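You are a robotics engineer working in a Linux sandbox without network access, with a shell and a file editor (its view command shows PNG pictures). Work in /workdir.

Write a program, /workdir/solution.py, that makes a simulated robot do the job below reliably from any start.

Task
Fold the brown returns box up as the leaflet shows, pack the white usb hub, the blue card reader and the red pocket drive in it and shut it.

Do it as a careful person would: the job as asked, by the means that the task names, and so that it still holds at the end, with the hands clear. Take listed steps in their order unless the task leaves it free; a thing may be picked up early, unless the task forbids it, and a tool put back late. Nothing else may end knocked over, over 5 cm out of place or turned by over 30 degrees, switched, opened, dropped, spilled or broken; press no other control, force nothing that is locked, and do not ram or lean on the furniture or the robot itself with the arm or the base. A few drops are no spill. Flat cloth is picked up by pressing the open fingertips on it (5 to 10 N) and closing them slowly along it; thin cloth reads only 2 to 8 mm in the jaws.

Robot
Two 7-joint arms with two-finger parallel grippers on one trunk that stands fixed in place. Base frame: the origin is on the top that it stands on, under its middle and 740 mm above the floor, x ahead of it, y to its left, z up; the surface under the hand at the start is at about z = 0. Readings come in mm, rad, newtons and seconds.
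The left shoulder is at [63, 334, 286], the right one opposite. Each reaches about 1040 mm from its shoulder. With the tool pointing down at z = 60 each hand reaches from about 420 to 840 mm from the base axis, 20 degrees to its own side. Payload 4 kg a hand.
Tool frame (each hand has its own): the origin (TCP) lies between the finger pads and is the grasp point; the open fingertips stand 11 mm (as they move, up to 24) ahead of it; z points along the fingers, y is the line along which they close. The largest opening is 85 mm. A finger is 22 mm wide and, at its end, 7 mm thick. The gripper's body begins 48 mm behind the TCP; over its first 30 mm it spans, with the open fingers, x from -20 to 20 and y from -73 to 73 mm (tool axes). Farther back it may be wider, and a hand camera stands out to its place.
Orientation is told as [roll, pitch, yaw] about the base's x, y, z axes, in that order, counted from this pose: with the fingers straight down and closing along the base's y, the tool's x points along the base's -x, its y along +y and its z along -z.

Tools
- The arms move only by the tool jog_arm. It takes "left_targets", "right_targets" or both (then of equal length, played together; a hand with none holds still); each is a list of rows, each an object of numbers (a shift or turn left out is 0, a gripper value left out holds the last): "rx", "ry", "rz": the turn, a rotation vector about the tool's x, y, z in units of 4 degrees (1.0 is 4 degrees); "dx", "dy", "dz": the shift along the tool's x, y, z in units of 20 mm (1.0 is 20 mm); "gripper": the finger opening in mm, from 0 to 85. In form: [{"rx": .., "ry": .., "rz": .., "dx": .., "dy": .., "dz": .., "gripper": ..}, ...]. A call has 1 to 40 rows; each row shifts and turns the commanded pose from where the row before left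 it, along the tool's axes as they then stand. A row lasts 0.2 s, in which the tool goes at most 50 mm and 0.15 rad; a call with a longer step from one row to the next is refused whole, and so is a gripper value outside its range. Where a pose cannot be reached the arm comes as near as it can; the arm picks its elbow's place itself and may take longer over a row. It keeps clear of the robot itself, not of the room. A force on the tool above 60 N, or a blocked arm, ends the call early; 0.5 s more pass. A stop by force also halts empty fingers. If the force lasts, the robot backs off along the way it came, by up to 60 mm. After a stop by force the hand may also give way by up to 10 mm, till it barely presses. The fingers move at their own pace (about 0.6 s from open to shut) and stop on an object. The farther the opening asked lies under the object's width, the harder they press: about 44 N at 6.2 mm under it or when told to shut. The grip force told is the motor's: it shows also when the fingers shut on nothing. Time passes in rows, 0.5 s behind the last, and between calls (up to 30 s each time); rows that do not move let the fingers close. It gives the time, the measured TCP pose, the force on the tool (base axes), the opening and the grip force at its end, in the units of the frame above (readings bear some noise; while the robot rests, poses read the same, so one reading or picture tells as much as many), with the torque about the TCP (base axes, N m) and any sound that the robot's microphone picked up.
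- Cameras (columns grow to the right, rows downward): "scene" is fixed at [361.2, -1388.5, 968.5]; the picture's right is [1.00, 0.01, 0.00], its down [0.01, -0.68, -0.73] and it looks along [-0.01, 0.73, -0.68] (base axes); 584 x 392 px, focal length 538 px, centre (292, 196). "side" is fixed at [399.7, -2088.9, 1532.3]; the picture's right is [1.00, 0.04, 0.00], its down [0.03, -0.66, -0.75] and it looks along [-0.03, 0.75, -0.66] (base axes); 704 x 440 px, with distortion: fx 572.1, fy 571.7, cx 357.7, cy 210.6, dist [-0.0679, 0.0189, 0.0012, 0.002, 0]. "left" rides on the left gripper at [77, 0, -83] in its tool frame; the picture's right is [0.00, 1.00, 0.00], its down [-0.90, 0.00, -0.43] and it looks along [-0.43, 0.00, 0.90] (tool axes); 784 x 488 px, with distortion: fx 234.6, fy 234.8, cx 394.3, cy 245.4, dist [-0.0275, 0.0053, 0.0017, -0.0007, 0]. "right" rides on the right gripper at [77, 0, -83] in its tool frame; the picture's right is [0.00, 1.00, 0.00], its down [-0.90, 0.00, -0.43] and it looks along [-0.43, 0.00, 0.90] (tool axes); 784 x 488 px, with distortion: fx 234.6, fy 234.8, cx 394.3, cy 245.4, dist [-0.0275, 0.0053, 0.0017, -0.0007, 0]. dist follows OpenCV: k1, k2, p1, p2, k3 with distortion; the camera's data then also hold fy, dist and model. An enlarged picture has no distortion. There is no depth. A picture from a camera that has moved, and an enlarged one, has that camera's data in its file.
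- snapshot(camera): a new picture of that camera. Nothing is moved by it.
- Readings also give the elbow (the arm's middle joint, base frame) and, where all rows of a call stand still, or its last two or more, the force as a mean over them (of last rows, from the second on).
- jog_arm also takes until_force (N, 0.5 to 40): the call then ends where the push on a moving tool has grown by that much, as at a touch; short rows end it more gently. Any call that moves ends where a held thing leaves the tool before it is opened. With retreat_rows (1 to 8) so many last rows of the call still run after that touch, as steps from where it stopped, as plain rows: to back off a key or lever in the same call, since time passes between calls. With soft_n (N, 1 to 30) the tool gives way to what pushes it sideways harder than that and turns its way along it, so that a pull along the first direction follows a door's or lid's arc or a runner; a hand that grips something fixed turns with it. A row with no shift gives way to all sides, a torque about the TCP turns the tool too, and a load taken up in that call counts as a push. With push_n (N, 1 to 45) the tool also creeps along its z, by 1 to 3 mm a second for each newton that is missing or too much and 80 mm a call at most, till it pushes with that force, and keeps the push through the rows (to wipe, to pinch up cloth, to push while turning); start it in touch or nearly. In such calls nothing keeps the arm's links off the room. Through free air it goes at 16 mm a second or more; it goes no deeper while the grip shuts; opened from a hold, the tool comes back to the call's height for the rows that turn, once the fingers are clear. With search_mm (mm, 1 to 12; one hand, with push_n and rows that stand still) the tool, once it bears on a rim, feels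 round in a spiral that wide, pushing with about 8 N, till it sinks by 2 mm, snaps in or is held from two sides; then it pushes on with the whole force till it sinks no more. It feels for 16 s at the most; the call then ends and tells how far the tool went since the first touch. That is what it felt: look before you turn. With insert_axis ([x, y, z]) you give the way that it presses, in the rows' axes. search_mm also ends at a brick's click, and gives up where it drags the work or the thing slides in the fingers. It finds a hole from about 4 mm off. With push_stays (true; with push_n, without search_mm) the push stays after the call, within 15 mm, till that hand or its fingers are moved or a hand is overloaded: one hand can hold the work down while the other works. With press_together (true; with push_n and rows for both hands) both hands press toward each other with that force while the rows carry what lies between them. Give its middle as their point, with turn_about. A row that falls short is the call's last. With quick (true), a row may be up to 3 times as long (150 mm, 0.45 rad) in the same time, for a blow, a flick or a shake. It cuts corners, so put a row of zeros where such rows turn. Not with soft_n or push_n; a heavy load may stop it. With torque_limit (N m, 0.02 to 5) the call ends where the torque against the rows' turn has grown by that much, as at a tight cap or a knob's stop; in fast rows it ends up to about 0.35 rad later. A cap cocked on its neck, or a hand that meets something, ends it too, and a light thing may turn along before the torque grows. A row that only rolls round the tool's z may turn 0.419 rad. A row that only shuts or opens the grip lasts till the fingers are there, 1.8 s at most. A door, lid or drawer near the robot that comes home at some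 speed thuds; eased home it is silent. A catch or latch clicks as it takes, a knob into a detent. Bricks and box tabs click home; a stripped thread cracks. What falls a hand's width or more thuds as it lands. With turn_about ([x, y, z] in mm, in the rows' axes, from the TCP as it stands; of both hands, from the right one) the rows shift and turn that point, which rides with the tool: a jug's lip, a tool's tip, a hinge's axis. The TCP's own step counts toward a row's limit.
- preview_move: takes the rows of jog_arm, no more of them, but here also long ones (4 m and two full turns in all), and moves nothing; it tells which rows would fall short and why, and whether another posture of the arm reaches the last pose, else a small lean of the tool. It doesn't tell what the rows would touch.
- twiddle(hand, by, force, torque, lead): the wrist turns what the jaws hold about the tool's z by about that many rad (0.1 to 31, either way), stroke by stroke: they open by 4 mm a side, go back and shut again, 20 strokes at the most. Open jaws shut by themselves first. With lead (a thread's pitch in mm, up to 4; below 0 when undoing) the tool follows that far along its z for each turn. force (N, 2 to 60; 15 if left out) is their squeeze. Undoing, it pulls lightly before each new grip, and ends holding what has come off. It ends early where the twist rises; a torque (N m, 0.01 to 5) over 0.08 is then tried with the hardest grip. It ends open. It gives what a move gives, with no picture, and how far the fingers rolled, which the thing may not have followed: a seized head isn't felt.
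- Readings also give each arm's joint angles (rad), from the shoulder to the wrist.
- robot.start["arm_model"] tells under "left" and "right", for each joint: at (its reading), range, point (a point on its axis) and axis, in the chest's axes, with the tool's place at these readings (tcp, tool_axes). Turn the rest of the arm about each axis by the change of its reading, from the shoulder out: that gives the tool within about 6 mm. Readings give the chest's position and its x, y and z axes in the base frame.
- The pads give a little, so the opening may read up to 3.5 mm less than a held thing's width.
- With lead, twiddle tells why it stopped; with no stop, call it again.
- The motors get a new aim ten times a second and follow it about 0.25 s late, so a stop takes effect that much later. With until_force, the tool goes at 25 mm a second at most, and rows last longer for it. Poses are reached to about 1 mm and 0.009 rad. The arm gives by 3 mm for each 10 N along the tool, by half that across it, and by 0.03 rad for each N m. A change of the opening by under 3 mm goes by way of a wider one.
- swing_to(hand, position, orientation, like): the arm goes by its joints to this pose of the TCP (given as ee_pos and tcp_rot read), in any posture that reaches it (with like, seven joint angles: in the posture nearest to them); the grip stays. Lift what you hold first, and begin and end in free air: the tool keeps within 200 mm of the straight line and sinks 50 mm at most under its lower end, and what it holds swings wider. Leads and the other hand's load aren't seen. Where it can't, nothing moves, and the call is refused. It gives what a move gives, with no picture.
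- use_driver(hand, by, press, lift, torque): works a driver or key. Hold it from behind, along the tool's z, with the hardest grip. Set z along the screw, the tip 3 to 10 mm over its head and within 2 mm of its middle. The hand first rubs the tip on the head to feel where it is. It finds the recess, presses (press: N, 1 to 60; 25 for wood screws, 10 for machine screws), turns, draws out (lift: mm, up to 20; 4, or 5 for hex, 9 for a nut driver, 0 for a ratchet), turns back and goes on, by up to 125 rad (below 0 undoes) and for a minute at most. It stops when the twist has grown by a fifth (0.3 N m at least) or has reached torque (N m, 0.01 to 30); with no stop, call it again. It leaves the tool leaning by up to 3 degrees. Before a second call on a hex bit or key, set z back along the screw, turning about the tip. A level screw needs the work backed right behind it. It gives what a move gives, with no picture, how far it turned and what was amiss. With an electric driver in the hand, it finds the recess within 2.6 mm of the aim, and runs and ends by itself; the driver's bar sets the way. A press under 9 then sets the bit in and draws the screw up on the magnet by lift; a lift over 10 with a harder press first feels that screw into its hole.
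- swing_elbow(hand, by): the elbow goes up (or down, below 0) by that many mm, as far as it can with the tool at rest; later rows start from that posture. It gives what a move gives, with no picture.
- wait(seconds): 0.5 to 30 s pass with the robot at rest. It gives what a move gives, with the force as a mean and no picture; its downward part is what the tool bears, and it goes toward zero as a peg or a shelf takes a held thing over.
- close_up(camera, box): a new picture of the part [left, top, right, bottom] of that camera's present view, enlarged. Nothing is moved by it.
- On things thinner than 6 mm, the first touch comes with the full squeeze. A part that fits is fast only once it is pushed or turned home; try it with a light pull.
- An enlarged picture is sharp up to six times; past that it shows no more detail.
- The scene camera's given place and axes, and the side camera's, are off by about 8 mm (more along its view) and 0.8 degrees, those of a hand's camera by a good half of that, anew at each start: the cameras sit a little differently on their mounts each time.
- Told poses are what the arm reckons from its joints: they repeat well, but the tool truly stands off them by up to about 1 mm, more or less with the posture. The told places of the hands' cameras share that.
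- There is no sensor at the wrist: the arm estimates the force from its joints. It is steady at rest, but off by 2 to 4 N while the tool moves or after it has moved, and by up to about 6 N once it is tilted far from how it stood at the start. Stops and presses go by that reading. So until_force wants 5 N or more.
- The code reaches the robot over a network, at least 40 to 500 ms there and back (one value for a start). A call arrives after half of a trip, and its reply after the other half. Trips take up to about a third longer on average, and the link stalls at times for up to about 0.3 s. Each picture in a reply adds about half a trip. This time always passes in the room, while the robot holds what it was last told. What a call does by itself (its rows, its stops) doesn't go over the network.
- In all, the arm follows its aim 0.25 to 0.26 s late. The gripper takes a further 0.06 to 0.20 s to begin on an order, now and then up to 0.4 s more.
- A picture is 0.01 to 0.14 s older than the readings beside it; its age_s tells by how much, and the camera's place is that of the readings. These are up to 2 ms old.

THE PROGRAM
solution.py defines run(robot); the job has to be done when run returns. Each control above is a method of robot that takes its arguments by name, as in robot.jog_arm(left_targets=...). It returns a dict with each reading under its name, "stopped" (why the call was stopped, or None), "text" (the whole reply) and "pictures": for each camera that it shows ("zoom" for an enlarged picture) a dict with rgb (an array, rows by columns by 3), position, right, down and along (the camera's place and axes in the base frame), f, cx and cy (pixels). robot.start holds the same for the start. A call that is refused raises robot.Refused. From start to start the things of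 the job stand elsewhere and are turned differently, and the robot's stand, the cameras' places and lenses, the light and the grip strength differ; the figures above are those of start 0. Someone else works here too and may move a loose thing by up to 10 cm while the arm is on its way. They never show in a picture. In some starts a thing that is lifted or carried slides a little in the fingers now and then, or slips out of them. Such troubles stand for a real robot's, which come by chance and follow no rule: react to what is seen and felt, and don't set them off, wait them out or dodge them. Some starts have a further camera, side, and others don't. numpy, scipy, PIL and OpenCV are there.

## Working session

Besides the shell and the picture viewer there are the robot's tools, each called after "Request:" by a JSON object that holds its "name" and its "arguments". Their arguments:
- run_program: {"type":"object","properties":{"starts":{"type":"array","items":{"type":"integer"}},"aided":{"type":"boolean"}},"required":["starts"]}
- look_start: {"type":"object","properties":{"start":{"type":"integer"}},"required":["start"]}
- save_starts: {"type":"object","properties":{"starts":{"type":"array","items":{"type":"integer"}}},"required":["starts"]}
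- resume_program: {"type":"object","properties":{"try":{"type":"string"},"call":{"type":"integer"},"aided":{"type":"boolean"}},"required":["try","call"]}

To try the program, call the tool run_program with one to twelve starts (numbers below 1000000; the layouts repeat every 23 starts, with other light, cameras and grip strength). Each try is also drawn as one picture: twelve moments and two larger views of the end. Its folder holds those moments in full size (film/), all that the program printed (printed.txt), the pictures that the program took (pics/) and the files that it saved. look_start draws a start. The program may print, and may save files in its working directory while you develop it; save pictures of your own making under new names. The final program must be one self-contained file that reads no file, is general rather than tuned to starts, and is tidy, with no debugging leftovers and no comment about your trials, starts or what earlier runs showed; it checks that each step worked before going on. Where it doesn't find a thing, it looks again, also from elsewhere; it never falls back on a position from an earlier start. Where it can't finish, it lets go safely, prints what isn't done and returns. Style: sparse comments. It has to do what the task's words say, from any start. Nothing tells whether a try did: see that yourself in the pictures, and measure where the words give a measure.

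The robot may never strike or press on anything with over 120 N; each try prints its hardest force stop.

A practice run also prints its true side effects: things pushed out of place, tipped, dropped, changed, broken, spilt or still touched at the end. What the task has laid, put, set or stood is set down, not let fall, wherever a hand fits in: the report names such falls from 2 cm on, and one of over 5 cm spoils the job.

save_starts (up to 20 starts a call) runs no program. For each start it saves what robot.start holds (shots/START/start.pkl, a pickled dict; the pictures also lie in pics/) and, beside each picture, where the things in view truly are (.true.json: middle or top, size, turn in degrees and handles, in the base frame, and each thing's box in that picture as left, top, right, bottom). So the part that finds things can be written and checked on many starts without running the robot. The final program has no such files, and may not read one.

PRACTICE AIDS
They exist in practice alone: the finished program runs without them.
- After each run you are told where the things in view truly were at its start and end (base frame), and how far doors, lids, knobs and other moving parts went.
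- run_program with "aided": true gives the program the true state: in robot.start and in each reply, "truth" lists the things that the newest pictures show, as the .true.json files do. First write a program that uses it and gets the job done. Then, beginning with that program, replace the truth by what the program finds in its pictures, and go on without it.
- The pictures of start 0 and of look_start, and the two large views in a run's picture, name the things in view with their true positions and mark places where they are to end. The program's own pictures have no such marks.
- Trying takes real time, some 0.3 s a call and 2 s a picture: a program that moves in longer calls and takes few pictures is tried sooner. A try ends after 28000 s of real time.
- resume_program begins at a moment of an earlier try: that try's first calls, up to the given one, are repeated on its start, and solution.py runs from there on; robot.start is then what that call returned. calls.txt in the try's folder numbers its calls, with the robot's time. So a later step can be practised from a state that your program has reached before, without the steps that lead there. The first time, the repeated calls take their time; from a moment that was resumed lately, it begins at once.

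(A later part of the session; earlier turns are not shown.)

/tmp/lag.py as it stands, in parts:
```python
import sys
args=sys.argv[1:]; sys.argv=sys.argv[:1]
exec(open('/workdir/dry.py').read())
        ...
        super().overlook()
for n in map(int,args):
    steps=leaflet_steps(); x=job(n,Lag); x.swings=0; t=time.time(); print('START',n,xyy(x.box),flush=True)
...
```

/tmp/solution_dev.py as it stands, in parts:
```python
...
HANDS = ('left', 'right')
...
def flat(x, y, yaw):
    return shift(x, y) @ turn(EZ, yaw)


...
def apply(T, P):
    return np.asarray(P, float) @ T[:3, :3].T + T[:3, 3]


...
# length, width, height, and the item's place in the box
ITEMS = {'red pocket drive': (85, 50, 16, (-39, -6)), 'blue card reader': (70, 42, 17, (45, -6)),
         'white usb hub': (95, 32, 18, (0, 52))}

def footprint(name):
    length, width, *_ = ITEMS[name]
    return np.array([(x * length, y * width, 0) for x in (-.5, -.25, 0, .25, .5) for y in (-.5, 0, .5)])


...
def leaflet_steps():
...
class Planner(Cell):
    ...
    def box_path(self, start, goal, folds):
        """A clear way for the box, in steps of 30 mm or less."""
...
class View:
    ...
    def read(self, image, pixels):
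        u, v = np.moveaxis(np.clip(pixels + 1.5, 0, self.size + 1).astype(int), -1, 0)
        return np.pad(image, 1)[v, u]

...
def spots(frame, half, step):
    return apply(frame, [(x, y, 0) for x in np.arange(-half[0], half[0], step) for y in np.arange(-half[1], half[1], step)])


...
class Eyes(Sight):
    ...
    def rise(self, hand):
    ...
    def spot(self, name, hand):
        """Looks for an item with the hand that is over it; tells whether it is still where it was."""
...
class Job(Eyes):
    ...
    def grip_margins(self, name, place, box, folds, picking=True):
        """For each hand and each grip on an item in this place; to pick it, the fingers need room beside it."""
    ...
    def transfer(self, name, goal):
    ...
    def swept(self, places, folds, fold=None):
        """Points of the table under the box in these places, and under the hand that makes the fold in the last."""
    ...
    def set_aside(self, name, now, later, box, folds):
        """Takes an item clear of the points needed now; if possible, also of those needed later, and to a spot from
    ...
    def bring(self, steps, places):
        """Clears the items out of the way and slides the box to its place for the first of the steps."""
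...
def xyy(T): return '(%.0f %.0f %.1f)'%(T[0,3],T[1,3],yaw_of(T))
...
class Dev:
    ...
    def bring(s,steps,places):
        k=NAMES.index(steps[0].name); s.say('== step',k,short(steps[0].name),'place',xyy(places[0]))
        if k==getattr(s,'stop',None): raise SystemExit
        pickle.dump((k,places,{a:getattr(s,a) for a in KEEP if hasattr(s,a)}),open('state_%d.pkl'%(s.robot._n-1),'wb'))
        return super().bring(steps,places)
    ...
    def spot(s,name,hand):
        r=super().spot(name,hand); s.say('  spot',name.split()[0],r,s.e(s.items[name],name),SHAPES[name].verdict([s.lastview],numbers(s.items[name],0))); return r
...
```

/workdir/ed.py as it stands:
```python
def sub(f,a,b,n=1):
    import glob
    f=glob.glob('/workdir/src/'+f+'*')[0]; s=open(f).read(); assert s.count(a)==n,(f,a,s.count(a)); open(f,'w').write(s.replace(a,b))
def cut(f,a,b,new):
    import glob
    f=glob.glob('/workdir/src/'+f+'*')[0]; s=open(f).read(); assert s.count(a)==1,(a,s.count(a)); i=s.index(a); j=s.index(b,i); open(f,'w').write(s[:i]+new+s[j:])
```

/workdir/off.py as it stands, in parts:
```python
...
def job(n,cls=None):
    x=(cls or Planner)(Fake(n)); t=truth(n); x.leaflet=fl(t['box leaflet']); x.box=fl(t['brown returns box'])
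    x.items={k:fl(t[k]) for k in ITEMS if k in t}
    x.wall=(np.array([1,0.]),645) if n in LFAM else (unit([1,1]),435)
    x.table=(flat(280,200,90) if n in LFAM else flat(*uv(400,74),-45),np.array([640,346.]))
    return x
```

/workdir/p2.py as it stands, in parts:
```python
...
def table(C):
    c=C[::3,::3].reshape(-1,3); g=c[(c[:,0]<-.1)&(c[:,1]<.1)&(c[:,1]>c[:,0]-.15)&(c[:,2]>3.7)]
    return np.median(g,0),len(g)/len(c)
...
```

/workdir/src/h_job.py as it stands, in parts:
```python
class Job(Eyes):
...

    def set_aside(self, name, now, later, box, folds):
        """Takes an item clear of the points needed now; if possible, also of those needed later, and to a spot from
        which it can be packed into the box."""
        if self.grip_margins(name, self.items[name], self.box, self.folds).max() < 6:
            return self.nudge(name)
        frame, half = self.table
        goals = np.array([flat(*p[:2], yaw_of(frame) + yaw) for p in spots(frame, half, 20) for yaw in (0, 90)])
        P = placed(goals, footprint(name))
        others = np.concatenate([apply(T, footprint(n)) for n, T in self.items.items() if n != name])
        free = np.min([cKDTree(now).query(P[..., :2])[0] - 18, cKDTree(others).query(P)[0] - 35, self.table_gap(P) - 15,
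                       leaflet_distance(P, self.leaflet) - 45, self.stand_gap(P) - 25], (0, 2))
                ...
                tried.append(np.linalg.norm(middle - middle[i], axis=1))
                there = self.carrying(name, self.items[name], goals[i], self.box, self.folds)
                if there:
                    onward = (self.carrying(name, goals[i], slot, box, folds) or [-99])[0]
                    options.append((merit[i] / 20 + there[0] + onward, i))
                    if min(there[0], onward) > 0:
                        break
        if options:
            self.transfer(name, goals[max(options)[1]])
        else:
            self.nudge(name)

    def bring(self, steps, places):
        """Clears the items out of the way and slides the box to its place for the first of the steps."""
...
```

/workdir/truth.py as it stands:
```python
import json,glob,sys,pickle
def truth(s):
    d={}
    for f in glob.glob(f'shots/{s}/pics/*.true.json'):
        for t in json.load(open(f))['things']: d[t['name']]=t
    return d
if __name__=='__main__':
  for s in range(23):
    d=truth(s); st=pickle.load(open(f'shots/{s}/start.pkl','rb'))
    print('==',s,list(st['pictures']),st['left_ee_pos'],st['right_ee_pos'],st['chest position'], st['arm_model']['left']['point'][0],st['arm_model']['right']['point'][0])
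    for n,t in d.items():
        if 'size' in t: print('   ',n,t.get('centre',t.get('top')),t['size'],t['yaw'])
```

View /workdir/v/l326.png

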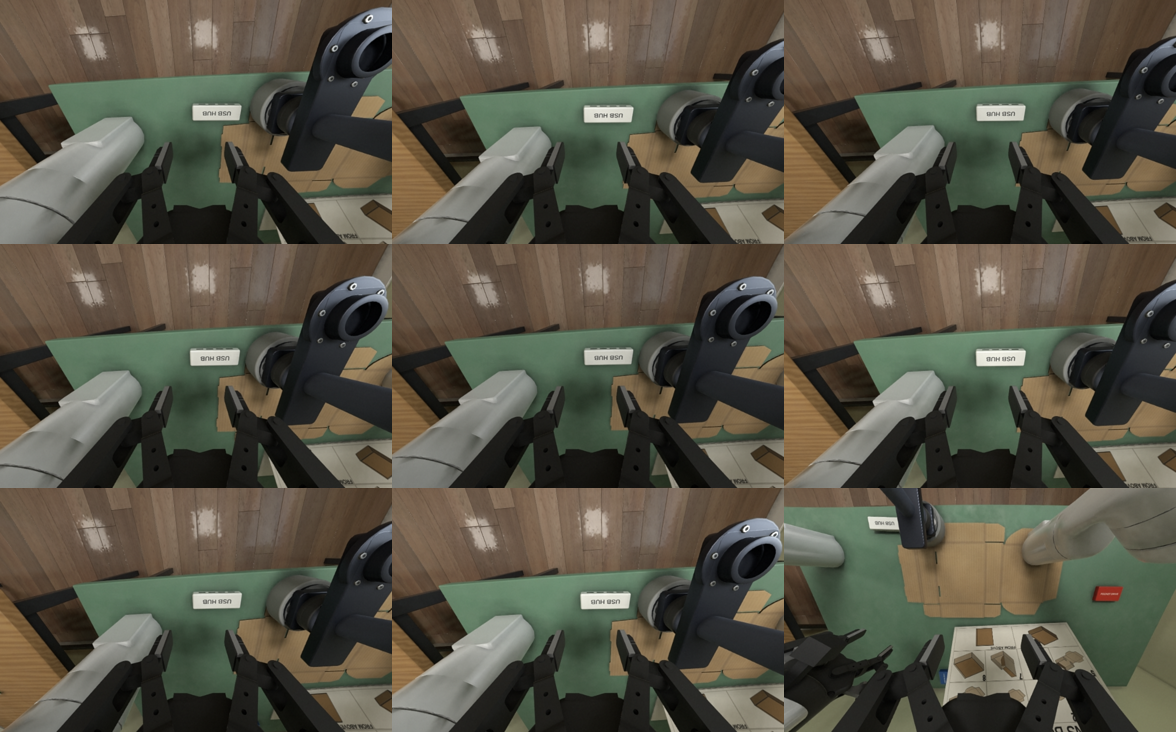

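View /workdir/v/pack.png

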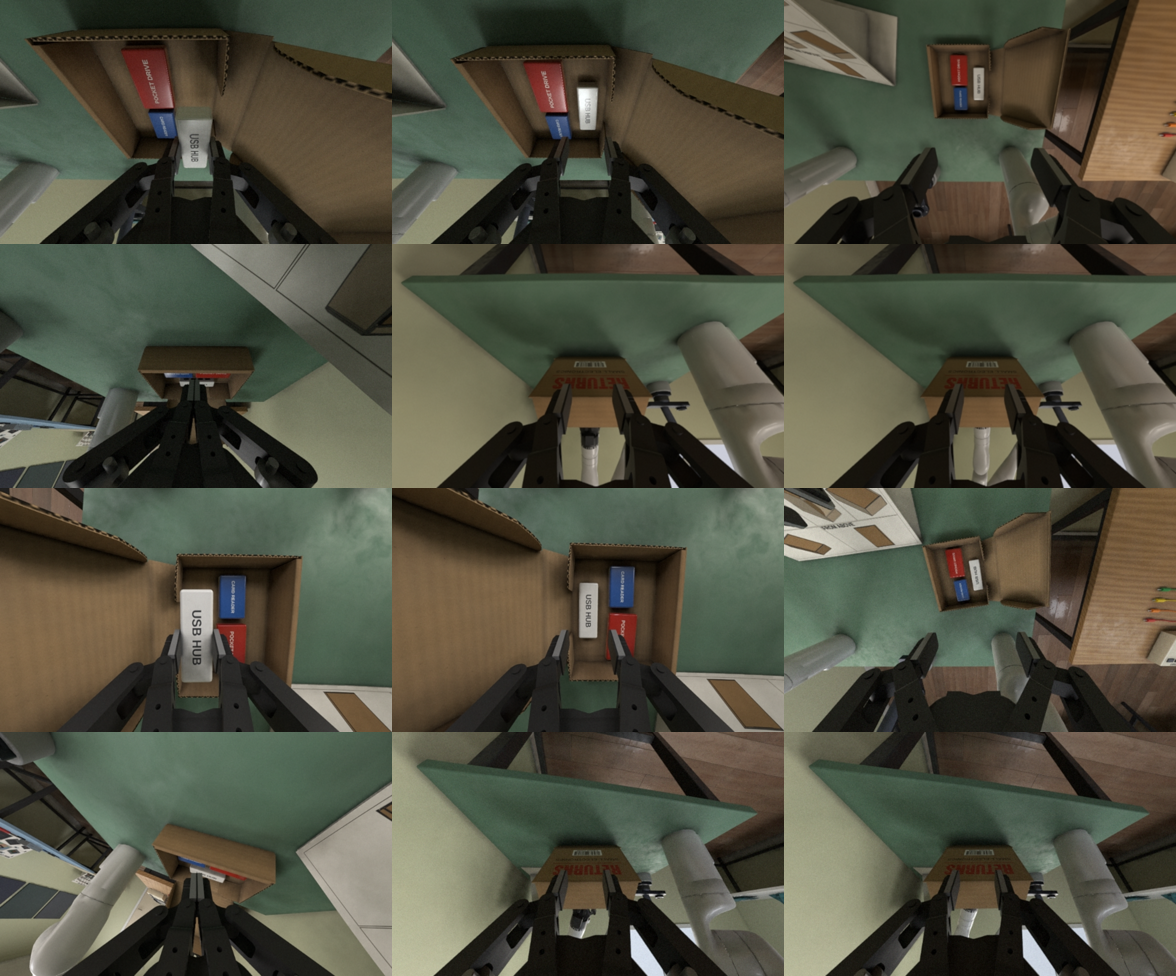

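```bash
cd /workdir; rm -rf /tmp/w; mkdir /tmp/w; cp /tmp/solution_dev.py /tmp/w/solution.py; head -12 off.py; cat > /tmp/lag5.py <<'E'
import sys
sys.path.insert(0,'/tmp/w'); import solution; sys.path.insert(1,'/workdir')
args=sys.argv[1:]; sys.argv=sys.argv[:1]
exec(open('/tmp/lag.py').read().split("for n in map(int,args)")[0].replace("args=sys.argv[1:]; sys.argv=sys.argv[:1]",""))
print(solution.__file__)
n=4
steps=leaflet_steps(); x=job(n,Lag); x.swings=0; t=time.time()
for h in HANDS: x.rise(h)
x.box=flat(136,89,0); H='white usb hub'
x.items={H:flat(-18,-161,-95),'blue card reader':flat(559,-2,0),'red pocket drive':flat(196,597,90)}
P=flat(394,-206,75); path=x.box_path(x.box,P,x.folds); now=x.swept(path,x.folds,steps[0])
print('table',xyy(x.table[0]),x.table[1])
print('room',{k:cKDTree(now).query(apply(T,footprint(k))[:,:2])[0].min().round() for k,T in x.items.items()})
print('grips',x.grip_margins(H,x.items[H],x.box,x.folds).round())
oc=x.carrying
def car(name,a,b,*r):
    res=oc(name,a,b,*r); print(xyy(b),res and (round(res[0]),res[1]),end='; ',flush=True); return res
x.carrying=car
x.nudge=lambda *a: print('NUDGE'); x.transfer=lambda n,g: print('TRANSFER',xyy(g))
x.set_aside(H,now,now,flat(330,-160,180),steps[-1].folds); print(time.time()-t)
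E
timeout 100 python3 /tmp/lag5.py
```

```text
import glob,pickle,time,sys
exec(''.join(open(f).read() for f in sorted(glob.glob('/workdir/src/*.py'))))
np.set_printoptions(precision=1,suppress=True,linewidth=200)
from truth import truth
class Fake:
    def __init__(s,n): s.start=pickle.load(open(f'/workdir/shots/{n}/start.pkl','rb'))
LFAM=(1,4,5,8,9,10,14,16,21)
def uv(u,v): return (u+v)/2**.5,(v-u)/2**.5
def fl(t): return flat(*t['centre'][:2],t['yaw'])
def xyy(T): return (round(T[0,3]),round(T[1,3]),round(yaw_of(T)))
def job(n,cls=None):
    x=(cls or Planner)(Fake(n)); t=truth(n); x.leaflet=fl(t['box leaflet']); x.box=fl(t['brown returns box'])
/tmp/w/solution.py
table (280, 200, 90) [640. 346.]
room {'white usb hub': 13.0, 'blue card reader': 33.0, 'red pocket drive': 134.0}
grips [[   19.    33.     2.   -10.   -32.   -16. -1350. -1350. -1350. -1350. -1350. -1350. -1350. -1350.    33.    22.    -6.   -15.    -7.    -3. -1350. -1350.   -52.   -52. -1350. -1350. -1350. -1350.
     -2.    28.    16.     2.   -50.   -30. -1350. -1350. -1350. -1350. -1350. -1350. -1350. -1350.]
 [-1350. -1350. -1350. -1350.   -32.    -5. -1350. -1350.   -55.   -55. -1350. -1350.   -65.   -65. -1350. -1350. -1350. -1350.    -7.     2. -1350. -1350.   -52.   -52. -1350. -1350.   -71.   -71.
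  -1350. -1350. -1350. -1350.   -50.    -2. -1350. -1350.   -67.   -63. -1350. -1350.   -66.   -78.]]
(-34, -200, 90) (21, 'left'); (330, -212, 180) (4, 'left'); TRANSFER (-34, -200, 90)
5.800856113433838
```

```bash
cd /workdir && sed -i "s/^print('table'/now=np.vstack([now,now-(25,10)])\nprint('table'/" /tmp/lag5.py && timeout 100 python3 /tmp/lag5.py | grep -v 1350; grep -n "def item_grips" -B2 -A22 src/*.py; grep -n "^MAST" -A3 src/*.py
```

```text
/tmp/w/solution.py
table (280, 200, 90) [640. 346.]
room {'white usb hub': 0.0, 'blue card reader': 33.0, 'red pocket drive': 134.0}
(-34, -240, 90) (11, 'left'); (330, -212, 180) (0, 'left'); (-14, 620, 90) None; (26, 640, 90) None; (86, 640, 90) None; (326, 580, 180) None; (-14, 680, 90) None; (386, 600, 90) None; (46, 700, 90) None; (306, 640, 90) None; (106, 720, 180) None; (446, 600, 90) None; (166, 720, 180) None; (-14, 740, 90) None; (366, 660, 180) None; (226, 720, 180) None; (526, 580, 180) None; (306, 700, 90) None; (46, 760, 180) None; (426, 660, 180) None; (126, 780, 180) None; (506, 640, 90) None; (206, 780, 180) None; (386, 720, 180) None; (286, 780, 180) None; (466, 720, 180) None; (426, 780, 180) None; (546, 700, 90) None; (506, 780, 180) None; (566, 500, 90) None; (566, 420, 90) None; (-14, 480, 90) None; (186, -400, 180) None; (66, 480, 180) None; (146, 480, 180) None; (46, 560, 180) None; (586, 120, 90) None; (586, 200, 90) None; (586, 280, 90) None; TRANSFER (-34, -240, 90)
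11.25174355506897
src/e_folds.py-35-
src/e_folds.py-36-
src/e_folds.py:37:def item_grips(name):
src/e_folds.py-38-    """Ways onto an item, and what speaks against each; the first six fit into the box."""
src/e_folds.py-39-    (length, width, *_), ways, costs = ITEMS[name], [], []
src/e_folds.py-40-    for off, lean, spin in product((0, 1, -1), (0, 20, -20, 40, -40, 55, -55), (0, 180)):
src/e_folds.py-41-        T = touching((0, 0, 2.5), turn(EY, lean) @ leaning(0, 0, spin), -EZ, width)
src/e_folds.py-42-        T[0, 3] = (T[2, 3] - 9) * np.tan(np.radians(lean)) + off * (length / 2 - 22)
src/e_folds.py-43-        ways.append([raised(T, 35) @ shift(z=-55), T])
src/e_folds.py-44-        costs.append(abs(lean) / 2.5 + 10 * abs(off))
src/e_folds.py-45-    return np.array(ways), np.array(costs)
src/e_folds.py-46-
src/e_folds.py-47-
src/e_folds.py-48-class Scoop:
src/e_folds.py-49-    """Poses, in a crease's frame, that raise a flat panel: one finger lifts its edge by friction, the other gets
src/e_folds.py-50-    under it and pushes it round."""
src/e_folds.py-51-    OPENING, LIFT, DEPTH = 40, 9., 13
src/e_folds.py-52-    # ranges of the panel's angle
src/e_folds.py-53-    LEANING, EASING, DEEPENING = 25, (25, 55), (45, 70)
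src/e_folds.py-54-
src/e_folds.py-55-    def __init__(self, length, spin, first, lean=15, outside=10):
src/e_folds.py-56-        self.length, self.spin, self.first, self.lean, self.outside = length, spin, first, lean, outside
src/e_folds.py-57-        self.half = self.OPENING / 2 + 3.5
src/e_folds.py-58-        self.lifted = np.degrees(self.LIFT / length)
src/e_folds.py-59-        self.roll = np.degrees((self.LIFT - 1.5) / (2 * self.half))
src/b_arm.py:103:MAST = [((0, 0, 0), (0, 0, 50), 52), ((-100, 0, 85), (50, 0, 85), 42), ((0, 0, 100), (-130, 0, 700), 30),
src/b_arm.py-104-        ((-110, -30, 730), (-110, 30, 730), 65)]
src/b_arm.py-105-
src/b_arm.py-106-
```

```bash
cd /workdir && for d in runs/077_*; do a=$(ls -tr --time-style=+%H:%M -l $d/pics | awk 'NR==2{print $6}'); b=$(ls -t --time-style=+%H:%M -l $d/pics | awk 'NR==2{print $6}'); echo $d $a $b; done; cat > /tmp/e.py <<'E'
import sys; sys.path.insert(0,'/workdir')
from ed import *
sub('h','''    def set_aside(self, name, now, later, box, folds):
        """Takes an item clear of the points needed now; if possible, also of those needed later, and to a spot from
        which it can be packed into the box."""''','''    def set_aside(self, name, now, later, box, folds, relay=True):
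        """Takes an item clear of the points needed now; if possible, also of those needed later, and to a spot from
        which it can be packed into the box. Where no hand gets that far, it is first taken to a handier spot."""''')
sub('h','''            self.transfer(name, goals[max(options)[1]])
        else:''','''            self.transfer(name, goals[max(options)[1]])
        elif relay:
            near = np.vstack([self.swept(self.box[None], self.folds), spots(self.items[name], (110, 110), 20)[:, :2]])
            self.set_aside(name, near, near, box, folds, False)
        else:''')
E
python3 /tmp/e.py; cat > /tmp/lag6.py <<'E'
import sys
relay=int(sys.argv[1]); sys.argv=sys.argv[:1]; sys.path.insert(1,'/workdir')
exec(open('/tmp/lag.py').read().split("for n in map(int,args)")[0].replace("args=sys.argv[1:]; sys.argv=sys.argv[:1]",""))
n=4
class L2(Lag):
    def trace(s,tag,h,*a):
        if tag=='slide': s.last=a
        if tag in('transfer','nudge'): print('  ',tag,*a,'%.0fs'%(time.time()-t),flush=True)
    def set_aside(s,name,now,later,box,folds,r=True): return super().set_aside(name,now,later,box,folds,r and relay)
    def swept(s,places,folds,fold=None):
        p=super().swept(places,folds,fold); return np.vstack([p,p-(12,5)]) if fold else p
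steps=leaflet_steps(); x=job(n,L2); x.swings=0; t=time.time()
for h in HANDS: x.rise(h)
x.box=flat(136,89,0); H='white usb hub'; x.table=(x.table[0],x.table[1]-6)
x.items={H:flat(-18,-161,-95),'blue card reader':flat(559,-2,0),'red pocket drive':flat(196,597,90)}
P=flat(394,-206,75)
try: x.bring(steps[:1]+steps[-1:],[P,flat(330,-160,180)]); print('OK')
except Failed as e: print('FAILED',e)
E
(timeout 100 python3 /tmp/lag6.py 0 > /tmp/r0.txt 2>&1 &); timeout 100 python3 /tmp/lag6.py 1 > /tmp/r1.txt 2>&1; echo OLD; cat /tmp/r0.txt; echo RELAY; cat /tmp/r1.txt
```

```text
runs/077_start324 00:00 00:00
runs/077_start325 00:00 00:00
runs/077_start326 00:00 00:00
runs/077_start327 00:00 00:00
runs/077_start328 00:00 00:00
runs/077_start329 00:00 00:00
runs/077_start330 00:00 00:00
runs/077_start331 00:00 00:00
runs/077_start332 00:00 00:00
runs/077_start333 00:00 00:00
runs/077_start345 00:00 00:00
runs/077_start346 00:00 00:00
OLD
   transfer white usb hub left [ -18. -161.] [ -20. -214.] 17s
   drag ('right', 4, 24) [  0.  110.   13.9] -> (147, 24, 6) wanted (147, 24, 6) gap 27
   drag ('right', 3, 20) [  0.  110.   13.9] -> (163, -17, 11) wanted (163, -17, 11) gap 20
   drag ('right', 3, 18) [  0.  200.   13.9] -> (178, -59, 17) wanted (178, -59, 17) gap 22
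   drag ('right', 5, 16) [ 0.  40.  13.9] -> (220, -116, 30) wanted (220, -116, 30) gap 19
   drag ('right', 12, 12) [  0.  110.   13.9] -> (391, -215, 70) wanted (394, -206, 75) gap 23
OK
RELAY
   transfer white usb hub left [ -18. -161.] [ -20. -214.] 17s
   drag ('right', 4, 24) [  0.  110.   13.9] -> (147, 24, 6) wanted (147, 24, 6) gap 27
   drag ('right', 3, 20) [  0.  110.   13.9] -> (163, -17, 11) wanted (163, -17, 11) gap 20
   drag ('right', 3, 18) [  0.  200.   13.9] -> (178, -59, 17) wanted (178, -59, 17) gap 22
   drag ('right', 5, 16) [ 0.  40.  13.9] -> (220, -116, 30) wanted (220, -116, 30) gap 19
   drag ('right', 12, 12) [  0.  110.   13.9] -> (391, -215, 70) wanted (394, -206, 75) gap 23
OK
```

```bash
cd /workdir && pkill -f lag6.py; cp bak/src_077/*.py src/; cmp solution.py runs/077_start346/solution.py && echo "identical to the tested file"; python3 -m py_compile solution.py && echo compiles; grep -nE "open\(|pickle|truth|trace|\.load|imwrite|\.save\(" solution.py; grep -n "^import\|^from" solution.py; grep -n "#" solution.py | head -30; grep -n "print(" solution.py
```

```text
identical to the tested file
compiles
6:import re
7:from contextlib import suppress
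8:from functools import partial
9:from itertools import islice, product
11:import cv2
12:import numpy as np
13:from scipy.sparse import coo_matrix
14:from scipy.sparse.csgraph import dijkstra
15:from scipy.spatial import cKDTree
16:from scipy.spatial.transform import Rotation as Rot
292:# length, width, height, and the item's place in the box
618:    # ranges of the panel's angle
821:        # under load the fingers would stick on the rim
833:    # the outer fingertip's y and z, the opening, the lean
297:def footprint(name):
1551:        return bool((np.abs(apply(inv(self.box) @ self.items[name], footprint(name))[:, :2] - (0, 4)) < (88, 72)).all())
1595:            print('Trouble:', trouble)
1858:            P = placed(np.array(path), footprint(name))
1916:            print('Trouble:', trouble)
1985:        P = placed(goals, footprint(name))
1986:        others = np.concatenate([apply(T, footprint(n)) for n, T in self.items.items() if n != name])
2020:            room = {name: cKDTree(now).query(apply(T, footprint(name))[:, :2])[0].min()
2063:                    print('Trouble:', trouble)
2080:        print('The job is not done:', trouble)
2081:        print('Not folded:', [fold.name for fold in steps if not fold.done(job)])
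2082:        print('Not packed:', [name for name in ITEMS if not job.packed(name)])
2084:        print('The box is folded, packed and shut.')
```

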